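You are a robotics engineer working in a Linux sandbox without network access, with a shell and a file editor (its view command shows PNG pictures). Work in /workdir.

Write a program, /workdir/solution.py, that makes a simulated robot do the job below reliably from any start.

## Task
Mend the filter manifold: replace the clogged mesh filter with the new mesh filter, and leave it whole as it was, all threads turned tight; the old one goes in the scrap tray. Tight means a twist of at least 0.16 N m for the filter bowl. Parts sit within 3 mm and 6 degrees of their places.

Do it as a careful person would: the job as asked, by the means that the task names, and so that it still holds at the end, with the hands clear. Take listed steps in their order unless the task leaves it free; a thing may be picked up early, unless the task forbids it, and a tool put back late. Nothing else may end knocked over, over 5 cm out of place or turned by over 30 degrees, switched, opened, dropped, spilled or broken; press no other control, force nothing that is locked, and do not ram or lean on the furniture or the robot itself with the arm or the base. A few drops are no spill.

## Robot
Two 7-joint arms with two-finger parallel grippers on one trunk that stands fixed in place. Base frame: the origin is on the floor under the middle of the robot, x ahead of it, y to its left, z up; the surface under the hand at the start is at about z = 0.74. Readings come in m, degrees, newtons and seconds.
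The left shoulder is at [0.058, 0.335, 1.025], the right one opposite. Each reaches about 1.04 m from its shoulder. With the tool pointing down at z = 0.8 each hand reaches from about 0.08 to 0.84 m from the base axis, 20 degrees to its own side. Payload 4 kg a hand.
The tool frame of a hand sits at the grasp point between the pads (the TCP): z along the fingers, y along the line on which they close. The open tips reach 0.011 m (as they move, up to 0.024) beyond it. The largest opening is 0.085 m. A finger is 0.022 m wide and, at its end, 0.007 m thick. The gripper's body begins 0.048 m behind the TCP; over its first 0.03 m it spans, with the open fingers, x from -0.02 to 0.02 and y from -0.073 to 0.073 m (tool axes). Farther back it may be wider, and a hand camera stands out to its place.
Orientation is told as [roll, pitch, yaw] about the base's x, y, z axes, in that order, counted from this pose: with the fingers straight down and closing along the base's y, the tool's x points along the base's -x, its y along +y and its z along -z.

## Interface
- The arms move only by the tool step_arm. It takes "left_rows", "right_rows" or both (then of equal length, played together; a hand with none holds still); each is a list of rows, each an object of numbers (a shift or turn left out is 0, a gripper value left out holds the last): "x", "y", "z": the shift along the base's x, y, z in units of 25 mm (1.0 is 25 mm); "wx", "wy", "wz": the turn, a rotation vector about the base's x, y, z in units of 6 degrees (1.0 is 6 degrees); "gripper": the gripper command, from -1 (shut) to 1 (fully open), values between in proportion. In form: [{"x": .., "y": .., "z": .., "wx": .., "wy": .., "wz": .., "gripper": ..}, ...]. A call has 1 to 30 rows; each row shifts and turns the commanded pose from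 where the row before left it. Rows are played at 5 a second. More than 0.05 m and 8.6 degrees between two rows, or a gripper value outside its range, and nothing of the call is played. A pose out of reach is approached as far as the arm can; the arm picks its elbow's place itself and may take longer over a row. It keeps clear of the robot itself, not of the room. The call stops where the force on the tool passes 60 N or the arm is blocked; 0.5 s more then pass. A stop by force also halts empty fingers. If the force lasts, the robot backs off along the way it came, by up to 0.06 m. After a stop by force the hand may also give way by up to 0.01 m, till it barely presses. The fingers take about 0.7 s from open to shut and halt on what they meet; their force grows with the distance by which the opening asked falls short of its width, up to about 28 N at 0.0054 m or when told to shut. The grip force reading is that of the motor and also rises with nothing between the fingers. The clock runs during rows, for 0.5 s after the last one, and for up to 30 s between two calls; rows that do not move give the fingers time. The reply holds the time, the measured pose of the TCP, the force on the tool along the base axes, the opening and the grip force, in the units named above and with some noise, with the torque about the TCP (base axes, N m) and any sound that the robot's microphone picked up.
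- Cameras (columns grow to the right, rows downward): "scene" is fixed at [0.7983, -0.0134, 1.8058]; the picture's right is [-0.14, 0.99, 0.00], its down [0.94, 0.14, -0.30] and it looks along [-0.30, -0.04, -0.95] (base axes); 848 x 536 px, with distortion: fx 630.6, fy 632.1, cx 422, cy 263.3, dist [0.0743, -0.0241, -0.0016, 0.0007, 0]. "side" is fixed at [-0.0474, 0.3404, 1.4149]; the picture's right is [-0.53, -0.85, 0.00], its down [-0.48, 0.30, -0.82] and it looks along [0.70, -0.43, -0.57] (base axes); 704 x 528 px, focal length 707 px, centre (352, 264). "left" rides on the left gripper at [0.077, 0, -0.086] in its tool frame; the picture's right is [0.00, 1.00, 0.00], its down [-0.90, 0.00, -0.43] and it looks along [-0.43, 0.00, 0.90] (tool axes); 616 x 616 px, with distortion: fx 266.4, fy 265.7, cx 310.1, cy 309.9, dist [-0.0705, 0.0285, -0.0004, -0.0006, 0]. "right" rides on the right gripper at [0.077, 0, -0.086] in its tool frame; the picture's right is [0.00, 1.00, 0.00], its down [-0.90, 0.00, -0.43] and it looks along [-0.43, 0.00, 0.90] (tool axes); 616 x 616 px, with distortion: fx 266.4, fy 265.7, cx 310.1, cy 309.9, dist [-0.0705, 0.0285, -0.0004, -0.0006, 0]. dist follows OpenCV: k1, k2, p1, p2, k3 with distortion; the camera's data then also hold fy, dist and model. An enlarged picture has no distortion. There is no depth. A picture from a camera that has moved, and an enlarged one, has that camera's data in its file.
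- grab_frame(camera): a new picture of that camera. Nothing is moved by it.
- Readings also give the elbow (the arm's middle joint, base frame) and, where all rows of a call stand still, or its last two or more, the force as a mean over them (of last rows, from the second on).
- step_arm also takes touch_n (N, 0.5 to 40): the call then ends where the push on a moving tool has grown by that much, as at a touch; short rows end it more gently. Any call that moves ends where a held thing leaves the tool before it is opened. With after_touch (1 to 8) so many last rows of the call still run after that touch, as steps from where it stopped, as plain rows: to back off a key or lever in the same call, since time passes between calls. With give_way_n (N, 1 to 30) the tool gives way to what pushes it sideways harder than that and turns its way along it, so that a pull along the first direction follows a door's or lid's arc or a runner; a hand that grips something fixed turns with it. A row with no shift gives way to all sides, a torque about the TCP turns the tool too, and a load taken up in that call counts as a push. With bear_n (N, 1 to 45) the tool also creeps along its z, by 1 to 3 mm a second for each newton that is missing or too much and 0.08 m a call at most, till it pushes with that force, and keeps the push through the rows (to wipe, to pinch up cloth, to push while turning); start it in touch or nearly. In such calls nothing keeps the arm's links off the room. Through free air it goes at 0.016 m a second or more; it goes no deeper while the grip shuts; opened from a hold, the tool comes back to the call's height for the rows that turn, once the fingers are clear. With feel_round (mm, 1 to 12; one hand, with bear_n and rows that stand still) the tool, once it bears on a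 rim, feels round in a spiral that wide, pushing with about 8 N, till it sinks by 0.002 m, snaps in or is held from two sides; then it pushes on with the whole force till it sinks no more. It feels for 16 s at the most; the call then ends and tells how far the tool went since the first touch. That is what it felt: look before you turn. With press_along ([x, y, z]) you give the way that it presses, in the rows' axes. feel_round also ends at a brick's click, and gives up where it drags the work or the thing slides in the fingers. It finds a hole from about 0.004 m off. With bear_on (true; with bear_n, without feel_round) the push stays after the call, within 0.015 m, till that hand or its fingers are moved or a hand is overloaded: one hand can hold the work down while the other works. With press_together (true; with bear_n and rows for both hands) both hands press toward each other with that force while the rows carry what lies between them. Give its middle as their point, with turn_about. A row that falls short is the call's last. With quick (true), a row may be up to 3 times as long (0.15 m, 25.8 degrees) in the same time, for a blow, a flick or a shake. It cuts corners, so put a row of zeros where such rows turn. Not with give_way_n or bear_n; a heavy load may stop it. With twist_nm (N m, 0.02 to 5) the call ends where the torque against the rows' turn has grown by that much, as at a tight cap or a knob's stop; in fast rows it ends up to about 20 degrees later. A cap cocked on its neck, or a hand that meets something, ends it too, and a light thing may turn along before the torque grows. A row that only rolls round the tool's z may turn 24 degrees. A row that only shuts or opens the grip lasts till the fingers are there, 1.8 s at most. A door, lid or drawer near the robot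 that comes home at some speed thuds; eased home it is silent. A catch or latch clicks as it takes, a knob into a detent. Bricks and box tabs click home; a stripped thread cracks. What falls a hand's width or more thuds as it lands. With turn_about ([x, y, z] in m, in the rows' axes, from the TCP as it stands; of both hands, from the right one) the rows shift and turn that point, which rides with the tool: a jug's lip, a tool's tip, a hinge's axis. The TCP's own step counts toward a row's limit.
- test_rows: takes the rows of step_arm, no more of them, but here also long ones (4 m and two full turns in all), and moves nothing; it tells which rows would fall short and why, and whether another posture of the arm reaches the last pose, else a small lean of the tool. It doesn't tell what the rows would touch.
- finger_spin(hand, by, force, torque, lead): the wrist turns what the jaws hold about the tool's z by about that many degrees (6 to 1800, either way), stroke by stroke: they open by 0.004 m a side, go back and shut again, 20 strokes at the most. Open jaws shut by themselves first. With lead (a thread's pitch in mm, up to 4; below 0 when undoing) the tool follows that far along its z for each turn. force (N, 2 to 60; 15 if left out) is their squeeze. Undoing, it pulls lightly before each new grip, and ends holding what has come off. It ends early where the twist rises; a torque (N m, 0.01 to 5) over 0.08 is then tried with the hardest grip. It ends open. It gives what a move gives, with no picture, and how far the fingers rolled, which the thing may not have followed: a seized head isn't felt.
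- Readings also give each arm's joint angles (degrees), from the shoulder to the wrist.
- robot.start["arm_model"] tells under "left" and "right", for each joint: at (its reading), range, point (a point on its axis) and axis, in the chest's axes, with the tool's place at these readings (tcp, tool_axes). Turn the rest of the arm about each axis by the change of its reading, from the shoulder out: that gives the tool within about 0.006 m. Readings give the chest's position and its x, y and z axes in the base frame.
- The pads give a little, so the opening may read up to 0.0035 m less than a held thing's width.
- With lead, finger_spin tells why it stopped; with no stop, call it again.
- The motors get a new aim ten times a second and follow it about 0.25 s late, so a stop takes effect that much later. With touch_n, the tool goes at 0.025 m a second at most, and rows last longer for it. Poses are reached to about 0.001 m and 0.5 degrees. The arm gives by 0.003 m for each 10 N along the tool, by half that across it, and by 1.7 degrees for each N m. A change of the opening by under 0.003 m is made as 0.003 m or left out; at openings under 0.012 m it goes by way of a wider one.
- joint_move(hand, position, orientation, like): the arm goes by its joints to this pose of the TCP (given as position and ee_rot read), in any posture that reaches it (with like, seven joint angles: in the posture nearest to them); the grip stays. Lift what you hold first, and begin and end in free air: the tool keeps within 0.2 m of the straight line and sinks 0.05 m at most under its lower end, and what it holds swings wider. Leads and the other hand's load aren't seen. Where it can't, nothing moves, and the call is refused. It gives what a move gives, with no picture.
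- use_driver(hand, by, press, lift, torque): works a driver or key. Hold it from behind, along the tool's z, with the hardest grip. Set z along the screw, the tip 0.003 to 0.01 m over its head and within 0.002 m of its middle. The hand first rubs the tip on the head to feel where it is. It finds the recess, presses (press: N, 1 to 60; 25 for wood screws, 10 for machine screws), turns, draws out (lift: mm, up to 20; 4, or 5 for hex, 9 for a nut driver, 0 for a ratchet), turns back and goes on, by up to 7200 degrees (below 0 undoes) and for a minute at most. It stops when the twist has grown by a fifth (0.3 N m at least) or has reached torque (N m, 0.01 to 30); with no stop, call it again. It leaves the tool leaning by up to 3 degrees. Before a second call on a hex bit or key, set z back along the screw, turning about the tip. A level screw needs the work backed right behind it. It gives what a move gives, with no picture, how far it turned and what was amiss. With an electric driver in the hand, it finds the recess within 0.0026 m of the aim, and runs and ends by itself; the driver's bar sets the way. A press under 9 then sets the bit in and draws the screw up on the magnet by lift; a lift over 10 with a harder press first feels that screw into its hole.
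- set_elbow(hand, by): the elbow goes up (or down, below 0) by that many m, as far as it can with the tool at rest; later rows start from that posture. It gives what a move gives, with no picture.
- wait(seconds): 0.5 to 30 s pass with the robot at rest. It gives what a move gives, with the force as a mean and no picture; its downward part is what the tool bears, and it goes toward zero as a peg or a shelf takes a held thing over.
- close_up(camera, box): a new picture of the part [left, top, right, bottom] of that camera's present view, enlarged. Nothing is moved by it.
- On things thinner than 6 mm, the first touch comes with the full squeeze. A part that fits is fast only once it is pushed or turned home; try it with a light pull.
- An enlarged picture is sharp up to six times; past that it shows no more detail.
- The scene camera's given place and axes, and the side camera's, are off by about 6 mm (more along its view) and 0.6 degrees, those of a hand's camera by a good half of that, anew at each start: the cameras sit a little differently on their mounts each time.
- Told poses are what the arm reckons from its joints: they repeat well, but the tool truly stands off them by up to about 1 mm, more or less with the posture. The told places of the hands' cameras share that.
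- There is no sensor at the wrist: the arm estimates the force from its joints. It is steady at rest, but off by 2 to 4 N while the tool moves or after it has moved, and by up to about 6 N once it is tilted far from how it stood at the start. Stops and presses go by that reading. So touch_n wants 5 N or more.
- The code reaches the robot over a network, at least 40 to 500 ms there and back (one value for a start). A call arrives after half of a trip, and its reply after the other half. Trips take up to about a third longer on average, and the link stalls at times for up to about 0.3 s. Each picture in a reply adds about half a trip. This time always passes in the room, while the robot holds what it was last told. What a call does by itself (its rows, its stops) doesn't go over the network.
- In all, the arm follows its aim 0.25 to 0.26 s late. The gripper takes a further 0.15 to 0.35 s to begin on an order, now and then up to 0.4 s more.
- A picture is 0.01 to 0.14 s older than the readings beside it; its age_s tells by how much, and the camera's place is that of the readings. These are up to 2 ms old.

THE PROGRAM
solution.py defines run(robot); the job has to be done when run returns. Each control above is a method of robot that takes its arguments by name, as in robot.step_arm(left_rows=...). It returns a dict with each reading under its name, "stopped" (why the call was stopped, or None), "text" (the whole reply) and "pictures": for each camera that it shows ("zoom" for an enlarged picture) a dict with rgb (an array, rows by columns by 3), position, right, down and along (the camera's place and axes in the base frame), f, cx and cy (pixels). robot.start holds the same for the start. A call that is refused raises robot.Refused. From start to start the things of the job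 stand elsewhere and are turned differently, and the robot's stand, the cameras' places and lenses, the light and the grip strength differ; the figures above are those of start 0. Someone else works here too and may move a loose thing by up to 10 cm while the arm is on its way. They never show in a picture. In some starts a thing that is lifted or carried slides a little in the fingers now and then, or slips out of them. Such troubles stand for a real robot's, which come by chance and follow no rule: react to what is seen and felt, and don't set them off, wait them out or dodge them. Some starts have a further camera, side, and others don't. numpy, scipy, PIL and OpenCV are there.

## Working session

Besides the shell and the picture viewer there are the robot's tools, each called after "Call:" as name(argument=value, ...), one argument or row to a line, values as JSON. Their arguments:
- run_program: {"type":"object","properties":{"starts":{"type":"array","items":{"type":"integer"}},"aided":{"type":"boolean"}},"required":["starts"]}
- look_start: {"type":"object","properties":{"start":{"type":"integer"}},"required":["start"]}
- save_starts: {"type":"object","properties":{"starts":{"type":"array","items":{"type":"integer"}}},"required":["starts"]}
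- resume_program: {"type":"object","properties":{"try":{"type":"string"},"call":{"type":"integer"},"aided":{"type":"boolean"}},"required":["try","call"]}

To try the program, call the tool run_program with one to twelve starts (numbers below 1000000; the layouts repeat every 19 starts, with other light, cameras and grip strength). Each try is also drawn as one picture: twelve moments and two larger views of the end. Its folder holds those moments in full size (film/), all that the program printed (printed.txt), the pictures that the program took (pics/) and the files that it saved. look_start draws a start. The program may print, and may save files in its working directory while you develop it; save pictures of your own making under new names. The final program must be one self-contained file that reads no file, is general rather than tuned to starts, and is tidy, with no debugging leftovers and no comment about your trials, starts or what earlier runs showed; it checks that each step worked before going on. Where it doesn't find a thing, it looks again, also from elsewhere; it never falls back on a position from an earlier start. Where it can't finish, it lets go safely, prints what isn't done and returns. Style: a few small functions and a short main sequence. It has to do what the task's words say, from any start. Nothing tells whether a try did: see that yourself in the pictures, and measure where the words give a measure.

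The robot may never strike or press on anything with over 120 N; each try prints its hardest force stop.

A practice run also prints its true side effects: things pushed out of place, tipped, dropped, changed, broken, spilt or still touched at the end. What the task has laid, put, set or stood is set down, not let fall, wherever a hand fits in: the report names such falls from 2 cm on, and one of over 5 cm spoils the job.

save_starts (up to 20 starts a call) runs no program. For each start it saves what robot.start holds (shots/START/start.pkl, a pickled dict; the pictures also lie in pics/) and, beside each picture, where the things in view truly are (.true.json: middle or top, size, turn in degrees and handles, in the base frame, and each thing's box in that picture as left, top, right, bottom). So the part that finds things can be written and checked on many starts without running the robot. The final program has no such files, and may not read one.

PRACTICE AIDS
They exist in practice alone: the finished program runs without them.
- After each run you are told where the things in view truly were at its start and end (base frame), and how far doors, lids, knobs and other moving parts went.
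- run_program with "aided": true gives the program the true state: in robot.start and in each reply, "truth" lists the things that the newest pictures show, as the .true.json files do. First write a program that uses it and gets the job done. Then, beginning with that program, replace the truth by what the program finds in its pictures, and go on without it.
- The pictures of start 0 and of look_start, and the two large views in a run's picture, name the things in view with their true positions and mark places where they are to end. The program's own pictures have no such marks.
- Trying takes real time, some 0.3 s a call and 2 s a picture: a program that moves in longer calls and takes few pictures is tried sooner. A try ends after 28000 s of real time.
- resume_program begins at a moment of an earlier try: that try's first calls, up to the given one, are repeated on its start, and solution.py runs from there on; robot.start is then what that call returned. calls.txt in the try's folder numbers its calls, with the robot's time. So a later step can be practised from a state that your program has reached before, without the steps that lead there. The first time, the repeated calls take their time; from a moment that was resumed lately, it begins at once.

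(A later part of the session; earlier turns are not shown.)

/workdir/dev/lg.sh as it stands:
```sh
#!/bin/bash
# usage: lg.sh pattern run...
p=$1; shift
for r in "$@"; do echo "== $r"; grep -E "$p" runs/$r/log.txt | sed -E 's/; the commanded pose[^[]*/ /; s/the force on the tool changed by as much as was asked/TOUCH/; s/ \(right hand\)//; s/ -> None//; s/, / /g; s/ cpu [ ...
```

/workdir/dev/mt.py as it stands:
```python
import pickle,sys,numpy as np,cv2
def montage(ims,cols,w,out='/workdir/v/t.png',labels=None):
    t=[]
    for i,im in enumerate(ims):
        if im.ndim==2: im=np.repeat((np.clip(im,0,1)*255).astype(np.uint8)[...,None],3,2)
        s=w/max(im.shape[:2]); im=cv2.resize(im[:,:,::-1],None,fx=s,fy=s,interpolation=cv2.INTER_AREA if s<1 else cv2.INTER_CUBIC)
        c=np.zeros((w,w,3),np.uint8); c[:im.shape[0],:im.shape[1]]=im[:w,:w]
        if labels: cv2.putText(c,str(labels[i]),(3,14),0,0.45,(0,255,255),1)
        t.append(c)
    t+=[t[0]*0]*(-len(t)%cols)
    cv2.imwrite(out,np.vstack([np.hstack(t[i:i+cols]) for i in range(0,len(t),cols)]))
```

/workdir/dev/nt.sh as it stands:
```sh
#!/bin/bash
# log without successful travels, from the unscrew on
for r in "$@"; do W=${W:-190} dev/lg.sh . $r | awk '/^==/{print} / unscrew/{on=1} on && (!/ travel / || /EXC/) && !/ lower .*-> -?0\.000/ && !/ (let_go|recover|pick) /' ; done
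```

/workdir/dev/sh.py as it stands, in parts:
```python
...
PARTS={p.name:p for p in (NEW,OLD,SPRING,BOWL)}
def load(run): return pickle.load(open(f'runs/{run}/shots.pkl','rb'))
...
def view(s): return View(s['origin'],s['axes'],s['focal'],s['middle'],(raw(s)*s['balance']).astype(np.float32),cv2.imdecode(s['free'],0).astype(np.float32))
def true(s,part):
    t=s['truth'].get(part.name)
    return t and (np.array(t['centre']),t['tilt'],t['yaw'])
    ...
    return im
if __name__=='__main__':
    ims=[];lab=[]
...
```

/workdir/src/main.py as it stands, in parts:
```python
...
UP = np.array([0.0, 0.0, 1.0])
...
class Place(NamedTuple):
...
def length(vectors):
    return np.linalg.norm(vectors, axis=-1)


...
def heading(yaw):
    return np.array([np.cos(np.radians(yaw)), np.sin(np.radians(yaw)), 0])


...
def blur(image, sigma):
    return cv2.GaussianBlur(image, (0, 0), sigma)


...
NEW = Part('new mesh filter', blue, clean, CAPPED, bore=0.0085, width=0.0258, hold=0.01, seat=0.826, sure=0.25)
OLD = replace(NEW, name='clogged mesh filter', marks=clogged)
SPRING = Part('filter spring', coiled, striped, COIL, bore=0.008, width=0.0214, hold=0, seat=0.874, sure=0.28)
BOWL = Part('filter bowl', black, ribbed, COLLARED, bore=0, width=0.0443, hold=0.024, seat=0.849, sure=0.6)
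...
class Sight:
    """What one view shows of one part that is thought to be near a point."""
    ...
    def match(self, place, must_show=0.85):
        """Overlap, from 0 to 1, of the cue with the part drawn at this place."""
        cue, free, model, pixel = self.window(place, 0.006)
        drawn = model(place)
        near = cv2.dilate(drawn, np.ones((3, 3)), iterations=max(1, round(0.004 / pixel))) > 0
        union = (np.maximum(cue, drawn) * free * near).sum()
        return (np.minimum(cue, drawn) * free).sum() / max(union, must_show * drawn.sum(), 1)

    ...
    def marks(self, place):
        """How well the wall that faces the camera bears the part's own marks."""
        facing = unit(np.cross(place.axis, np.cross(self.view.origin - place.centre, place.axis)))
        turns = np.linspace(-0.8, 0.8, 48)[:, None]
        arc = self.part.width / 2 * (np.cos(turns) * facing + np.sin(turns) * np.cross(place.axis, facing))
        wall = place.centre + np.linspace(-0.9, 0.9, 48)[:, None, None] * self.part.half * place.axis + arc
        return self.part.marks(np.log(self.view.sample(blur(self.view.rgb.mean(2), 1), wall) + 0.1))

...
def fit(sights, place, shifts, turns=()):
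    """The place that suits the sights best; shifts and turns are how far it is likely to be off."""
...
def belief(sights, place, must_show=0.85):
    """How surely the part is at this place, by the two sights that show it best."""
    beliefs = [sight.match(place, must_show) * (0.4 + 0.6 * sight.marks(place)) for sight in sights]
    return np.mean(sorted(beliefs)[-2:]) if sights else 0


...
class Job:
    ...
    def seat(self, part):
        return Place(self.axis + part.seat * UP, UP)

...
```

View /workdir/v/t.png

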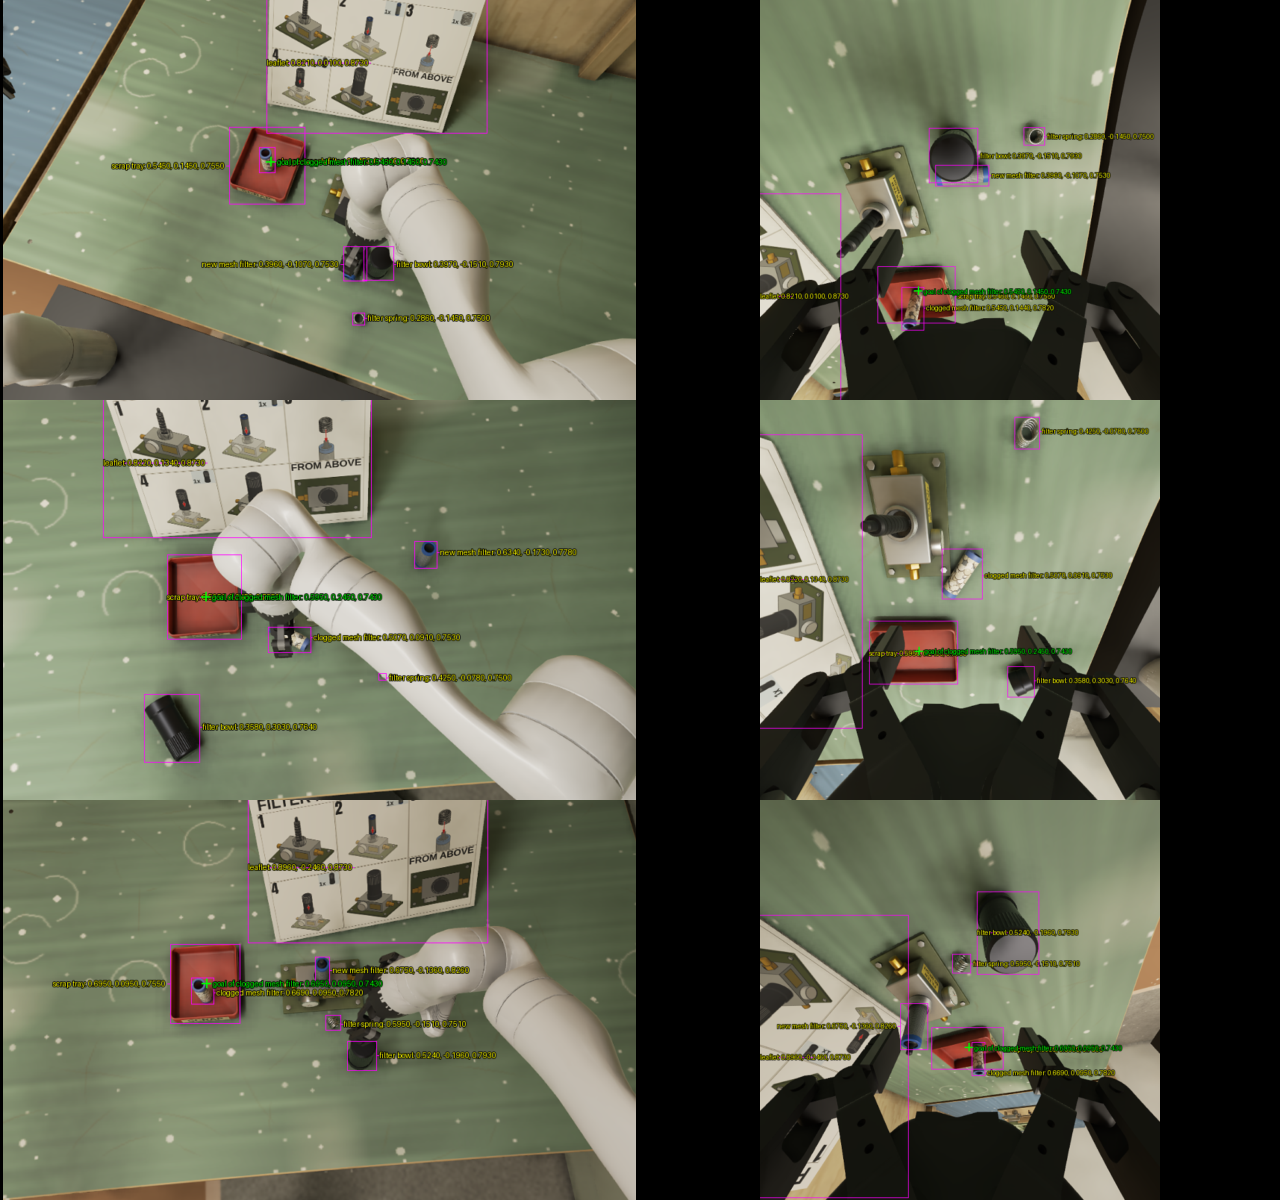

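```bash
cd /workdir && cat > dev/t5.py <<'EOF'
import sys; sys.path.insert(0,'dev')
from sh import *
import os
for run in sorted(os.listdir('runs')):
    if not any(run.startswith(p) for p in sys.argv[1:]) or not os.path.exists(f'runs/{run}/shots.pkl'): continue
    D=load(run); S=D['shots']; ax=D['axis']
    tax=next(true(s,BOWL)[0] for s in S if true(s,BOWL))*[1,1,0]
    out=[]; i=0
    while i<len(S):
        s=S[i]; i+=1
        if s.get('part')!=SPRING.name or s['caller'] not in('glance','find_again') or length((s['args'][0]-ax)[:2])>.006: continue
        ss=[s]
        if s['caller']=='find_again' and S[i]['caller']=='find_again': ss.append(S[i]); i+=1
        sg=[Sight(SPRING,view(q),q['args'][0]) for q in ss]; seat=Place(ax+SPRING.seat*UP,UP); t=true(s,SPRING)
        f=fit(sg,seat,0.004*np.eye(3)[:2]); ms=.5 if len(ss)==1 else .85
        here=t and length(t[0]-seat.centre)<.012
        print(run[-7:],i-1,s['caller'][:4],'true off',np.round((t[0]-tax)[:2]*1e3) if here else 'ABSENT','axis err',np.round((ax-tax)[:2]*1e3,1),'fit off',np.round((f.centre-ax)[:2]*1e3,1),'b0 %.2f b %.2f'%(belief(sg,seat,ms),belief(sg,f,ms)),[(round(float(q.match(f,ms)),2),round(float(q.marks(f)),1)) for q in sg])
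EOF
python dev/t5.py 010 011
```

```text
start21 21 glan true off [0. 0.] axis err [ 0.1 -0.7] fit off [0.7 4.7] b0 0.65 b 0.67 [(0.67, 1.0)]
start21 23 find true off ABSENT axis err [ 0.1 -0.7] fit off [-1.7  6.9] b0 0.15 b 0.08 [(0.15, 0.0), (0.26, 0.0)]
start22 18 glan true off [0. 0.] axis err [-0.3 -0.6] fit off [-7.9  6.2] b0 0.64 b 0.28 [(0.59, 0.1)]
start22 31 find true off [-1.  2.] axis err [-0.3 -0.6] fit off [-0.8  2.6] b0 0.38 b 0.43 [(0.69, 1.0), (0.45, 0.0)]
start23 27 find true off [0. 0.] axis err [1.  0.2] fit off [-1.   1.1] b0 0.55 b 0.50 [(0.54, 1.0), (0.56, 0.7)]
start23 28 glan true off [0. 0.] axis err [1.  0.2] fit off [0.7 3.8] b0 0.71 b 0.76 [(0.76, 1.0)]
start24 18 glan true off [1. 0.] axis err [ 0.6 -0.5] fit off [-6.7  8.8] b0 0.65 b 0.25 [(0.55, 0.1)]
start25 25 glan true off [-4.  2.] axis err [ 0.1 -1.4] fit off [-1.4  6.2] b0 0.28 b 0.62 [(0.62, 1.0)]
start25 27 find true off [-4.  2.] axis err [ 0.1 -1.4] fit off [-3.9  3.4] b0 0.21 b 0.52 [(0.52, 1.0), (0.58, 0.8)]
start26 18 glan true off [0. 0.] axis err [-0.2 -0.4] fit off [-12.2   7.9] b0 0.63 b 0.30 [(0.56, 0.2)]
start26 21 find true off ABSENT axis err [-0.2 -0.4] fit off [1.6 7.3] b0 0.13 b 0.08 [(0.09, 0.0), (0.25, 0.1)]
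start26 69 find true off ABSENT axis err [-0.2 -0.4] fit off [-0.2  2.6] b0 0.10 b 0.10 [(0.17, 0.4), (0.13, 0.5)]
start26 76 glan true off [ 0. -1.] axis err [-0.2 -0.4] fit off [-1.  -0.8] b0 0.73 b 0.73 [(0.73, 1.0)]
start27 33 find true off [-4. -2.] axis err [0.5 0.1] fit off [-4.4 -0.9] b0 0.28 b 0.49 [(0.5, 0.9), (0.65, 0.7)]
start27 34 glan true off [-4. -2.] axis err [0.5 0.1] fit off [-3.  -1.1] b0 0.44 b 0.75 [(0.75, 1.0)]
start28 21 glan true off [0. 2.] axis err [ 0.4 -2. ] fit off [1.4 5.3] b0 0.62 b 0.67 [(0.67, 1.0)]
start28 23 find true off ABSENT axis err [ 0.4 -2. ] fit off [-4.8  7.1] b0 0.11 b 0.09 [(0.21, 0.0), (0.22, 0.0)]
start28 65 glan true off [-1. -1.] axis err [ 0.4 -2. ] fit off [-1.1 -0.4] b0 0.74 b 0.84 [(0.84, 1.0)]
start28 74 find true off [-1. -1.] axis err [ 0.4 -2. ] fit off [ 0.1 -0.2] b0 0.64 b 0.64 [(0.64, 1.0), (0.64, 1.0)]
start29 18 glan true off [0. 0.] axis err [-0.5 -1.7] fit off [-3.3  7.4] b0 0.64 b 0.30 [(0.6, 0.2)]
start29 20 find true off ABSENT axis err [-0.5 -1.7] fit off [-1.4 10.3] b0 0.12 b 0.08 [(0.18, 0.0), (0.22, 0.0)]
start29 71 find true off ABSENT axis err [-0.5 -1.7] fit off [-2.5  2.3] b0 0.12 b 0.13 [(0.24, 0.8), (0.12, 0.1)]
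start30 18 glan true off [0. 0.] axis err [ 0.6 -0. ] fit off [-5.7  5.1] b0 0.62 b 0.33 [(0.57, 0.3)]
start30 39 glan true off [1. 0.] axis err [ 0.6 -0. ] fit off [2.5 3.1] b0 0.69 b 0.72 [(0.72, 1.0)]
start30 49 find true off [1. 0.] axis err [ 0.6 -0. ] fit off [0.3 1.1] b0 0.55 b 0.58 [(0.63, 1.0), (0.62, 0.7)]
start30 67 find true off [1. 0.] axis err [ 0.6 -0. ] fit off [0.6 1.1] b0 0.54 b 0.61 [(0.65, 1.0), (0.62, 0.9)]
start30 76 find true off [1. 0.] axis err [ 0.6 -0. ] fit off [-1.6  1.5] b0 0.38 b 0.42 [(0.69, 1.0), (0.38, 0.0)]
start31 21 glan true off [ 1. -1.] axis err [-0.4 -1.1] fit off [-7.9  5.7] b0 0.66 b 0.23 [(0.55, 0.0)]
start31 34 glan true off [ 1. -2.] axis err [-0.4 -1.1] fit off [-0.2 -1. ] b0 0.73 b 0.75 [(0.75, 1.0)]
start31 43 find true off [ 1. -2.] axis err [-0.4 -1.1] fit off [ 1.1 -1.5] b0 0.53 b 0.67 [(0.67, 1.0), (0.67, 1.0)]
```

```bash
cd /workdir && dev/nt.sh 011_start22 011_start26 011_start28 011_start30 011_start31 | grep -E "==|EXC|DROP|OFFSET|MOVED|feel_in|recognise|finger_spin|tighten|choose" | grep -v -E "INJECTED|set_down .*slipped|travel.*slipped" | sed -E 's/\[\(.*\)\] err/err/' | cut -c1-190
```

```text
== 011_start22
204/480 choose bowl set aside -> (right,([.6735 -.0356 .88 . 10],0.0683,[.5247 -.0956 .74],330,0)) 
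235/554 choose spring set aside -> (right,([.6747 -.0356 .8906 330 .],0.0454,[.5847 -.1856 .74],270,0)) 
272/641 choose clogged in the scrap tray -> (right,([.6719 -.0356 .8439 . 20],0.0498,[.6706 .1937 .743],15,0)) 
311/727 choose new on the manifold -> (right,([.7002 .0953 .7967 15 20],0.0498,[.6747 -.0356 .788],0,0)) 
346/804 choose spring on the manifold -> (right,([.5847 -.1861 .7665 345 .],0.0454,[.6747 -.0356 .864],345,0)) 
DROP filter spring ([0.674 -0.033 0.874] 0 -150.0)
382/881 choose bowl on the manifold -> (right,([.5267 -.0943 .8237 255 10],0.0683,[.6747 -.0356 .796],330,0)) 
 STOP finger_spin the twist at the wrist rose to the torque asked for 222.0 3 [.6747 -.0345 .8638] [0.7 -1.1 0.3] -0.06
 STOP finger_spin the twist at the wrist rose to the torque asked for 1.0 2 [.6748 -.0344 .8639] [-0.8 -0.5 -0.1] 0.14
 recognise #38 P([.6746 -.0355 .8408]|[. . 1.000]) belief 0.91 err [-0.4 -0.5 -0.2] tilt 0/0
556/1261 tighten -> True dz -0.0003
== 011_start26
220/490 choose bowl set aside -> (right,([.5748 -.1354 .8801 330 .],0.0683,[.4248 -.1954 .74],330,0)) 
256/577 choose spring set aside -> (right,([.5748 -.1354 .8906 330 .],0.0454,[.4248 -.0754 .74],330,0)) 
DROP filter spring ([0.425 -0.075 0.75] 0 -91.0)
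 recognise #26 P([.4245 -.0756 .7507]|[. . 1.000]) belief 0.88 err [-0.5 -0.6 0.7] tilt 0/0
352/780 choose clogged in the scrap tray -> (right,([.5748 -.1354 .8444 315 .],0.0498,[.5955 .0954 .743],315,0)) 
DROP clogged mesh filter ([0.579 -0.099 0.826] 0 -110.0)
 recognise #40 P([.6878 -.3329 .6971]|[-.24 .97 .]) belief 0.00 err [ 108.8 -233.9 -128.9] tilt 90/0
 recognise #45 P([.579 -.0982 .8271]|[. . 1.000]) belief 0.50 err [0. 0.8 1.1] tilt 0/0
 recognise #51 P([.5783 -.0985 .8274]|[. . 1.000]) belief 0.78 err [-0.7 0.5 1.4] tilt 0/0
534/1176 choose clogged in the scrap tray -> (right,([.5783 -.0985 .8458 75 .],0.0498,[.5955 .0954 .743],75,0)) 
592/1282 choose new on the manifold -> (right,([.6478 -.2533 .7972 315 .],0.0498,[.5748 -.1354 .788],315,0)) 
DROP new mesh filter ([0.754 -0.241 0.753] 90 102.0)
 recognise #63 P([.7538 -.241 .7537]|[.98 .2 -.]) belief 0.90 err [-0.2 0. 0.7] tilt 90/90
661/1425 choose new on the manifold -> (right,([.7412 -.2436 .7694 -168 -20],0.0498,[.5748 -.1354 .788],90,0)) 
714/1536 choose spring on the manifold -> (right,([.4245 -.0756 .7672 120 .],0.0454,[.5748 -.1354 .864],120,0)) 
722 glance spring -> EXC the filter spring is not at its place #67 match 0.67 marks 0.35 err [-1.2 -0.3 0.5] tilt 0/0
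 recognise #73 P([.4244 -.0754 .7506]|[. . 1.000]) belief 0.89 err [-0.6 -0.4 0.6] tilt 0/0
768/1649 choose spring on the manifold -> (right,([.4244 -.0754 .7672 60 .],0.0454,[.5748 -.1354 .864],75,0)) 
811/1734 choose bowl on the manifold -> (right,([.4266 -.1953 .8241 75 .],0.0683,[.5748 -.1354 .796],75,0)) 
OFFSET [-.0049 .0029 .]
857 feel_in [.5738 -.1389 .8794 76 .6] gap 0.0435 F[0.6 1.1 -2.6] j[19 40 -2 79 1 60 -125] | the right tool went since the first touch: [-0.0051 -0.0003 -0.0077] stopped in row 3: it sank an
 STOP finger_spin the twist at the wrist rose to the torque asked for 243.0 3 [.5752 -.1349 .8637] [0.6 0.0 0.3] 0.04
 STOP finger_spin the twist at the wrist rose to the torque asked for 0.0 2 [.5752 -.1349 .8639] [0.6 0.1 -0.3] -0.04
 recognise #83 P([.5751 -.1356 .8415]|[. . 1.000]) belief 0.88 err [ 0.1 -0.6 0.5] tilt 0/0
1017/2178 tighten -> True dz -0.0001
== 011_start28
201/494 choose bowl set aside -> (right,([.5254 .013 .8801 345 .],0.0683,[.3754 -.077 .74],345,0)) 
DROP filter bowl ([0.525 0.015 0.849] 0 -39.0)
232/563 choose bowl set aside -> (right,([.5254 .013 .8801 255 .],0.0683,[.3754 -.077 .74],255,0)) 
262/637 choose spring set aside -> (right,([.5254 .013 .8906 255 .],0.0454,[.4354 -.167 .74],255,0)) 
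DROP filter spring ([0.491 -0.17 0.75] 180 -171.0)
 recognise #54 P([.4906 -.1704 .7506]|[. . 1.000]) belief 0.90 err [-0.4 -0.4 0.6] tilt 0/180
450/1054 choose clogged in the scrap tray -> (right,([.524 .0134 .8443 345 10],0.0498,[.5455 .2431 .743],15,0)) 
487/1132 choose new on the manifold -> (right,([.4867 -.0789 .7971 60 .],0.0498,[.5254 .013 .788],75,0)) 
528/1217 choose spring on the manifold -> (right,([.4906 -.1704 .7672 75 .],0.0454,[.5254 .013 .864],90,0)) 
561/1287 choose bowl on the manifold -> (right,([.3768 -.0754 .8238 90 .],0.0683,[.5254 .013 .796],90,0)) 
 recognise #72 P([.3767 -.0759 .7917]|[. . 1.000]) belief 0.90 err [ 0.7 -1.9 -1.3] tilt 0/0
630/1426 choose bowl on the manifold -> (right,([.3767 -.0759 .8228 255 .],0.0683,[.5254 .013 .796],255,0)) 
OFFSET [-.0028 -.005 .]
665 feel_in [.5251 .0127 .8787 -106 .1] gap 0.0446 F[-1.1 2.0 -3.0] j[21 49 -32 70 25 68 21] | the right tool went since the first touch: [-0.0035 -0.0044 -0.0077] stopped in row 3: it sank 
 STOP finger_spin the twist at the wrist rose to the torque asked for 242.0 3 [.5259 .0144 .8639] [0.0 0.2 -1.3] -0.05
 STOP finger_spin the twist at the wrist rose to the torque asked for 0.0 2 [.5253 .0148 .8643] [-1.0 1.3 0.6] 0.05
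 recognise #81 P([.5256 .0132 .8399]|[. . 1.000]) belief 0.90 err [ 0.6 -1.8 -1.1] tilt 0/0
805/1821 tighten -> True dz -0.0005
== 011_start30
198/475 choose bowl set aside -> (right,([.5756 -.135 .8801 330 .],0.0683,[.4256 -.195 .74],330,0)) 
232/559 choose spring set aside -> (right,([.5756 -.135 .8906 330 .],0.0454,[.4256 -.075 .74],330,0)) 
268/651 choose clogged in the scrap tray -> (right,([.5756 -.135 .8444 330 .],0.0498,[.5958 .0957 .743],330,0)) 
MOVED new mesh filter [.0179 -.0697 .]
303/733 choose new on the manifold -> (right,([.6664 -.22 .7978 330 .],0.0498,[.5756 -.135 .788],330,0)) 
308 glance new -> EXC the new mesh filter is not at its place #26 match 0.00 marks 1.00 err [ 18.6 -69.2 1.2] tilt 0/0
 recognise #32 P([.6483 -.1507 .7796]|[. . 1.000]) belief 0.88 err [0.3 0.3 1.6] tilt 0/0
341/829 choose new on the manifold -> (right,([.6483 -.1507 .7979 150 .],0.0498,[.5756 -.135 .788],150,0)) 
DROP new mesh filter ([0.575 -0.135 0.826] 0 -151.0)
390/935 choose spring on the manifold -> (right,([.4259 -.074 .7665 240 .],0.0454,[.5756 -.135 .864],240,0)) 
423/1017 choose bowl on the manifold -> (right,([.4267 -.1937 .824 240 .],0.0683,[.5756 -.135 .796],240,0)) 
DROP filter bowl ([0.443 -0.164 0.764] 91 -94.0)
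 recognise #47 P([.4437 -.1655 .7643]|[-1.000 . -.]) belief 0.86 err [ 0.7 -1.5 0.3] tilt 90/91
513/1210 choose bowl on the manifold -> (left,([.4142 -.1655 .7688 180 -50],0.0683,[.4256 -.195 .74],240,0)) 
583/1360 choose bowl on the manifold -> (right,([.4264 -.1948 .8233 315 .],0.0683,[.5756 -.135 .796],315,0)) 
DROP filter bowl ([0.416 -0.213 0.764] 91 124.0)
 recognise #65 P([.4169 -.2135 .7642]|[-.87 -.49 -.]) belief 0.87 err [ 0.9 -0.5 0.2] tilt 90/91
681/1572 choose bowl on the manifold -> (left,([.392 -.2275 .7696 29 40],0.0683,[.4256 -.195 .74],60,0)) 
 recognise #74 P([.4167 -.214 .7638]|[-.87 -.49 -.]) belief 0.89 err [ 0.7 -1. -0.2] tilt 90/91
767/1757 choose bowl on the manifold -> (left,([.3918 -.2281 .7692 -150 -40],0.0683,[.4256 -.015 .74],225,0)) 
805/1842 choose bowl on the manifold -> (right,([.4259 -.0146 .8251 315 .],0.0683,[.5756 -.135 .796],315,0)) 
OFFSET [.0051 .0019 .]
852 feel_in [.5749 -.1343 .8802 -46 -.2] gap 0.0435 F[1.5 2.7 -2.7] j[-3 51 -49 76 38 70 86] | the right tool went since the first touch: [0.0041 0.0022 -0.0075] stopped in row 3: it sank an
 STOP finger_spin the twist at the wrist rose to the torque asked for 243.0 3 [.5752 -.1346 .8642] [-0.2 0.1 0.7] -0.12
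 STOP finger_spin the twist at the wrist rose to the torque asked for 0.0 2 [.5752 -.1345 .8643] [0.5 -0.2 0.3] -0.14
 recognise #86 P([.5755 -.1351 .8416]|[. . 1.000]) belief 0.88 err [ 0.5 -0.1 0.6] tilt 0/0
989/2264 tighten -> True dz 0.0001
== 011_start31
205/528 choose bowl set aside -> (right,([.5746 .0639 .8801 . .],0.0683,[.4246 -.0261 .74],330,0)) 
232/595 choose spring set aside -> (right,([.5746 .0639 .8906 330 .],0.0454,[.4846 -.1161 .74],345,0)) 
262/671 choose clogged in the scrap tray -> (right,([.5718 .0639 .8439 . 20],0.0498,[.5692 .2933 .743],30,0)) 
295/747 choose new on the manifold -> (right,([.6925 -.1406 .7976 45 .],0.0498,[.5746 .0639 .788],60,0)) 
334/833 choose spring on the manifold -> (right,([.4854 -.1156 .7665 75 .],0.0454,[.5746 .0639 .864],75,0)) 
363/902 choose bowl on the manifold -> (right,([.426 -.0254 .8241 105 .],0.0683,[.5746 .0639 .796],105,0)) 
 recognise #41 P([.4256 -.0261 .7937]|[. . 1.000]) belief 0.88 err [-0.4 -1.1 0.7] tilt 0/0
433/1059 choose bowl on the manifold -> (right,([.4256 -.0261 .8248 270 .],0.0683,[.5746 .0639 .796],270,0)) 
OFFSET [.0043 .0005 .]
463 feel_in [.5745 .0631 .8801 -90 .4] gap 0.0440 F[0.2 1.1 0.3] j[25 59 -37 48 32 80 38] | the right tool went since the first touch: [0.0042 -0.0004 -0.0073] stopped in row 3: it sank and 
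 STOP finger_spin the twist at the wrist rose to the torque asked for 222.0 3 [.5743 .0659 .8644] [0.2 1.6 -0.2] 0.02
 STOP finger_spin the twist at the wrist rose to the torque asked for 0.0 2 [.574 .066 .8645] [0.1 1.4 0.1] 0.06
 recognise #50 P([.5747 .0639 .841]|[. . 1.000]) belief 0.90 err [-0.3 -1.1 -0. ] tilt 0/0
599/1436 tighten -> True dz 0.0002
```

```bash
cd /workdir && W=140 dev/lg.sh 'glance bowl' 011_start22 011_start26 011_start28 011_start30 011_start31; python dev/sh.py 4 450 011_start28:66 011_start31:35 011_start30:68 011_start29:69
```

```text
== 011_start22
210 glance bowl #15 match 0.89 marks 1.00 err [-0.3 -0.6 0. ] tilt 0/0
235 glance bowl #17 match 0.94 marks 1.00 err [ 0.4 -0.5 -0.3] tilt 0/0
387 glance bowl #32 match 0.93 marks 1.00 err [ 0.2 -1.6 -0.5] tilt 0/0
415 glance bowl #34 match 0.90 marks 1.00 err [-0.3 -0.6 0. ] tilt 0/0
== 011_start26
227 glance bowl #15 match 0.90 marks 1.00 err [-0.2 -0.4 0. ] tilt 0/0
256 glance bowl #17 match 0.93 marks 1.00 err [ 0.6 -0.3 -0. ] tilt 0/0
817 glance bowl #77 match 0.71 marks 1.00 err [-0.5 -2.4 -0.1] tilt 0/0
864 glance bowl #79 match 0.87 marks 1.00 err [-0.2 -0.4 0. ] tilt 0/0
== 011_start28
208 glance bowl #15 match 0.88 marks 1.00 err [ 0.4 -2. 0. ] tilt 0/0
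238 glance bowl #18 match 0.89 marks 1.00 err [ 0.4 -2. 0. ] tilt 0/0
262 glance bowl #20 match 0.91 marks 1.00 err [ 0.8 -1.4 -0.3] tilt 0/0
565 glance bowl #66 match 0.54 marks 1.00 err [ 0.8 -10. -1.8] tilt 0/0
635 glance bowl #75 match 0.94 marks 1.00 err [ 0.8 -1.9 -1.3] tilt 0/0
671 glance bowl #77 match 0.89 marks 1.00 err [ 0.4 -2. 0. ] tilt 0/0
== 011_start30
206 glance bowl #15 match 0.87 marks 1.00 err [ 0.6 -0. 0. ] tilt 0/0
232 glance bowl #17 match 0.89 marks 1.00 err [ 0.7 0.3 -0.1] tilt 0/0
428 glance bowl #40 match 0.91 marks 1.00 err [ 0.4 -0.7 -0. ] tilt 0/0
555 glance bowl #55 match 0.88 marks 1.00 err [-0.4 -3.6 0.7] tilt 90/91
583 glance bowl #57 match 0.96 marks 1.00 err [ 1.4 1.2 -0.8] tilt 0/0
598 glance bowl #58 match 0.89 marks 1.00 err [ 1.6 0.1 -0.7] tilt 0/0
696 glance bowl #68 match 0.88 marks 1.00 err [-4.1 -3.9 1.9] tilt 90/91
777 glance bowl #77 match 0.87 marks 1.00 err [ 1. -3.4 0.3] tilt 90/91
805 glance bowl #79 match 0.92 marks 1.00 err [0.9 0.4 1. ] tilt 0/0
820 glance bowl #80 match 0.75 marks 1.00 err [ 0.5 -0. 0.6] tilt 0/0
858 glance bowl #82 match 0.90 marks 1.00 err [ 0.6 -0. 0. ] tilt 0/0
== 011_start31
210 glance bowl #18 match 0.87 marks 1.00 err [-0.4 -1.1 0. ] tilt 0/0
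232 glance bowl #20 match 0.87 marks 1.00 err [ 0. -0.4 -0. ] tilt 0/0
367 glance bowl #35 match 0.59 marks 1.00 err [ 0.2 -9. -1.5] tilt 0/0
438 glance bowl #44 match 0.85 marks 1.00 err [-0.3 -0.7 0.5] tilt 0/0
467 glance bowl #46 match 0.90 marks 1.00 err [-0.4 -1.1 0. ] tilt 0/0
```

View /workdir/v/t.png

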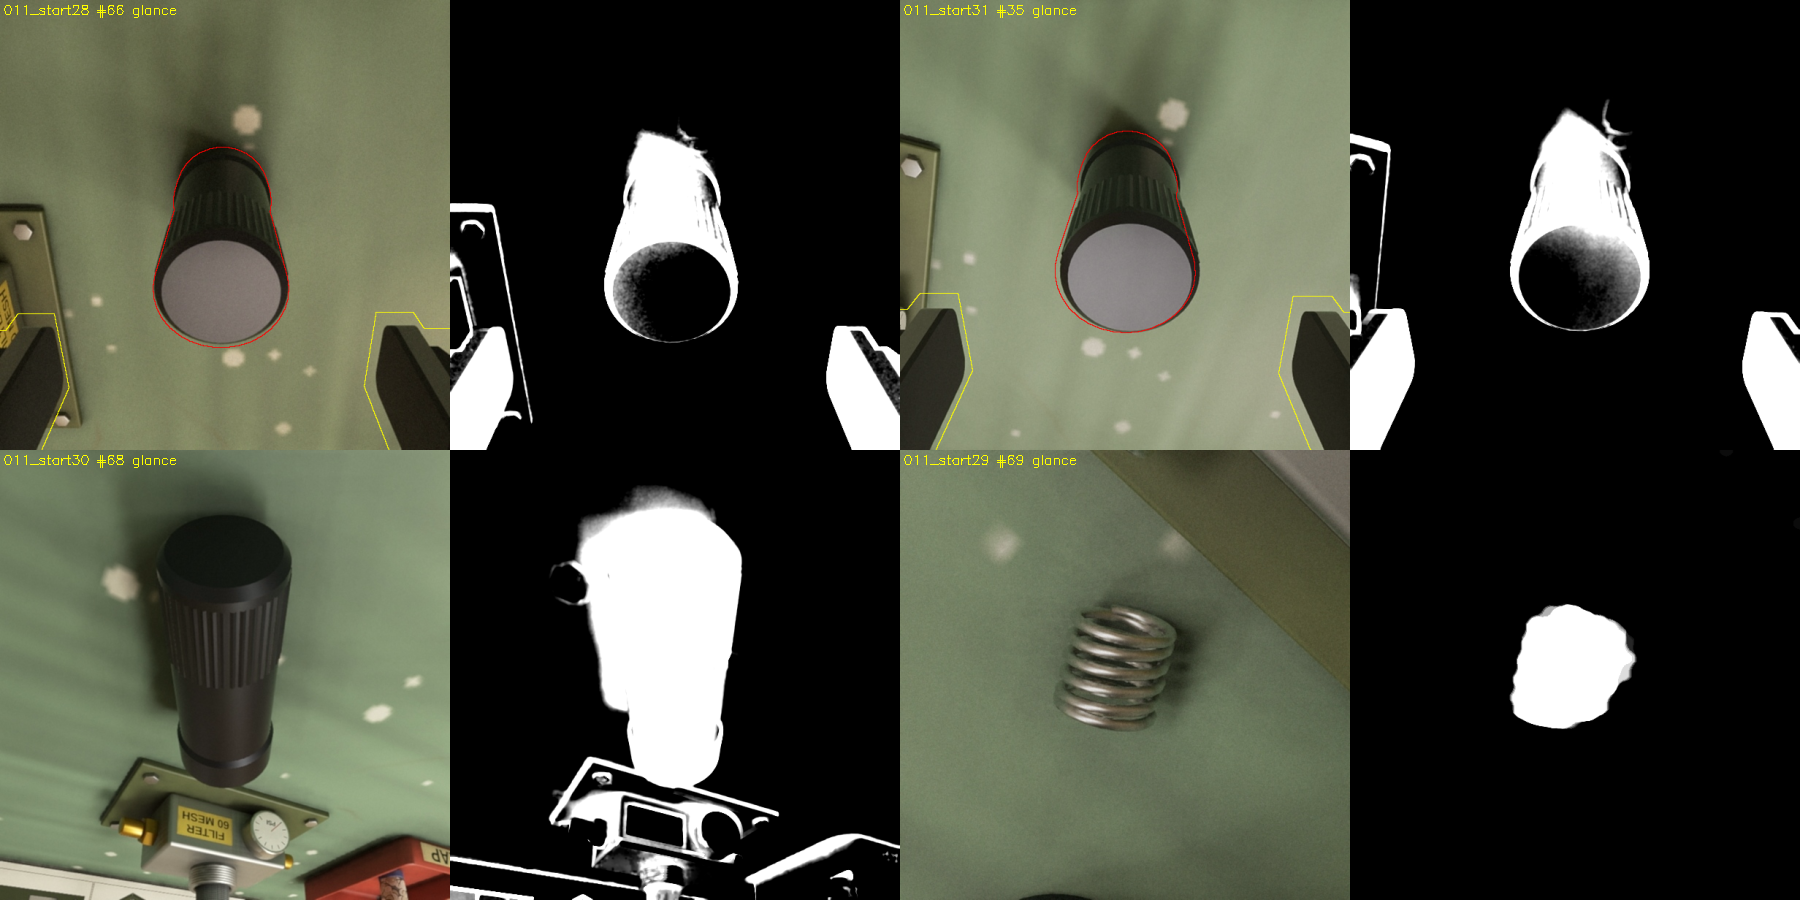

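```bash
cd /workdir && cat > dev/t6.py <<'EOF'
import sys; sys.path.insert(0,'dev')
from sh import *
import os
def tplace(s,part):
    t=true(s,part)
    if not t: return None
    if t[1]<3 or t[1]>177: return Place(t[0],UP if t[1]<3 or part is not BOWL else -UP)
    if abs(t[1]-90)<3: return Place(t[0],heading(t[2]+90))
def runs(pre):
    for run in sorted(os.listdir('runs')):
        if any(run.startswith(p) for p in pre) and os.path.exists(f'runs/{run}/shots.pkl'): yield run,load(run)
if __name__=='__main__':
  for run,D in runs(sys.argv[1:]):
    R={NEW:[],OLD:[]}
    for s in D['shots']:
        part=PARTS.get(s.get('part'))
        if part not in R: continue
        p=tplace(s,part)
        if not p or length(p.centre-s['args'][0])>.02: continue
        got=[]; probe=replace(part,marks=lambda w:got.append(w))
        sg=Sight(probe,view(s),s['args'][0])
        if sg.match(p)<.5: continue
        sg.marks(p); w=got[0][12:-8]
        R[part].append((np.abs(blur(w,1)-blur(w,3)).mean(),np.percentile(np.exp(w)-.1,75),blur(w,1.5).std(0).mean(),np.abs(np.diff(blur(w,1.2),axis=0)).mean()*10))
    print(run[-7:],*[p.name[:3]+' n%d '%len(r)+' '.join('%.3f-%.3f'%(a,b) for a,b in zip(np.min(r,0),np.max(r,0)))+' |' for p,r in R.items() if r])
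EOF
python dev/t6.py 010 011
```

```text
_start0 new n7 0.009-0.019 0.420-0.874 0.015-0.174 0.027-0.197 | clo n3 0.051-0.063 1.074-1.352 0.079-0.112 0.322-0.398 |
start11 new n7 0.009-0.016 0.384-0.910 0.024-0.102 0.036-0.116 | clo n3 0.042-0.057 1.123-1.325 0.055-0.091 0.266-0.369 |
_start3 new n7 0.002-0.021 0.493-0.897 0.003-0.142 0.006-0.161 | clo n3 0.065-0.074 0.756-1.395 0.103-0.148 0.414-0.482 |
_start6 new n7 0.014-0.027 0.425-0.811 0.019-0.201 0.036-0.232 | clo n2 0.069-0.069 0.898-1.361 0.115-0.153 0.447-0.470 |
start20 new n4 0.008-0.012 0.399-0.871 0.024-0.064 0.032-0.071 |
start21 new n4 0.009-0.010 0.464-0.845 0.028-0.046 0.038-0.055 |
start22 new n7 0.002-0.020 0.461-0.956 0.010-0.140 0.014-0.161 | clo n3 0.063-0.071 0.816-1.424 0.103-0.152 0.402-0.467 |
start23 new n8 0.009-0.015 0.380-1.105 0.014-0.081 0.024-0.087 | clo n3 0.044-0.061 1.246-1.279 0.061-0.101 0.277-0.370 |
start24 new n4 0.010-0.012 0.438-0.872 0.035-0.042 0.046-0.057 | clo n1 0.063-0.063 1.394-1.394 0.091-0.091 0.398-0.398 |
start25 new n4 0.011-0.017 0.425-0.877 0.024-0.035 0.045-0.054 |
start26 new n12 0.010-0.045 0.291-1.145 0.004-0.325 0.016-0.402 | clo n7 0.050-0.066 0.473-1.358 0.066-0.145 0.326-0.427 |
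start27 new n4 0.008-0.009 0.438-0.916 0.035-0.040 0.042-0.048 | clo n5 0.044-0.054 1.314-1.451 0.060-0.072 0.293-0.358 |
start28 new n7 0.009-0.020 0.408-0.896 0.032-0.098 0.045-0.108 | clo n2 0.051-0.051 0.949-1.408 0.075-0.090 0.329-0.337 |
start29 new n7 0.010-0.017 0.363-0.935 0.027-0.057 0.043-0.075 | clo n15 0.045-0.080 0.521-1.720 0.059-0.447 0.301-0.642 |
start30 new n8 0.009-0.022 0.404-0.877 0.037-0.092 0.047-0.129 | clo n3 0.049-0.064 1.399-1.474 0.068-0.113 0.316-0.400 |
start31 new n7 0.008-0.025 0.534-0.868 0.023-0.093 0.033-0.099 | clo n3 0.061-0.082 1.126-1.347 0.098-0.165 0.387-0.512 |
```

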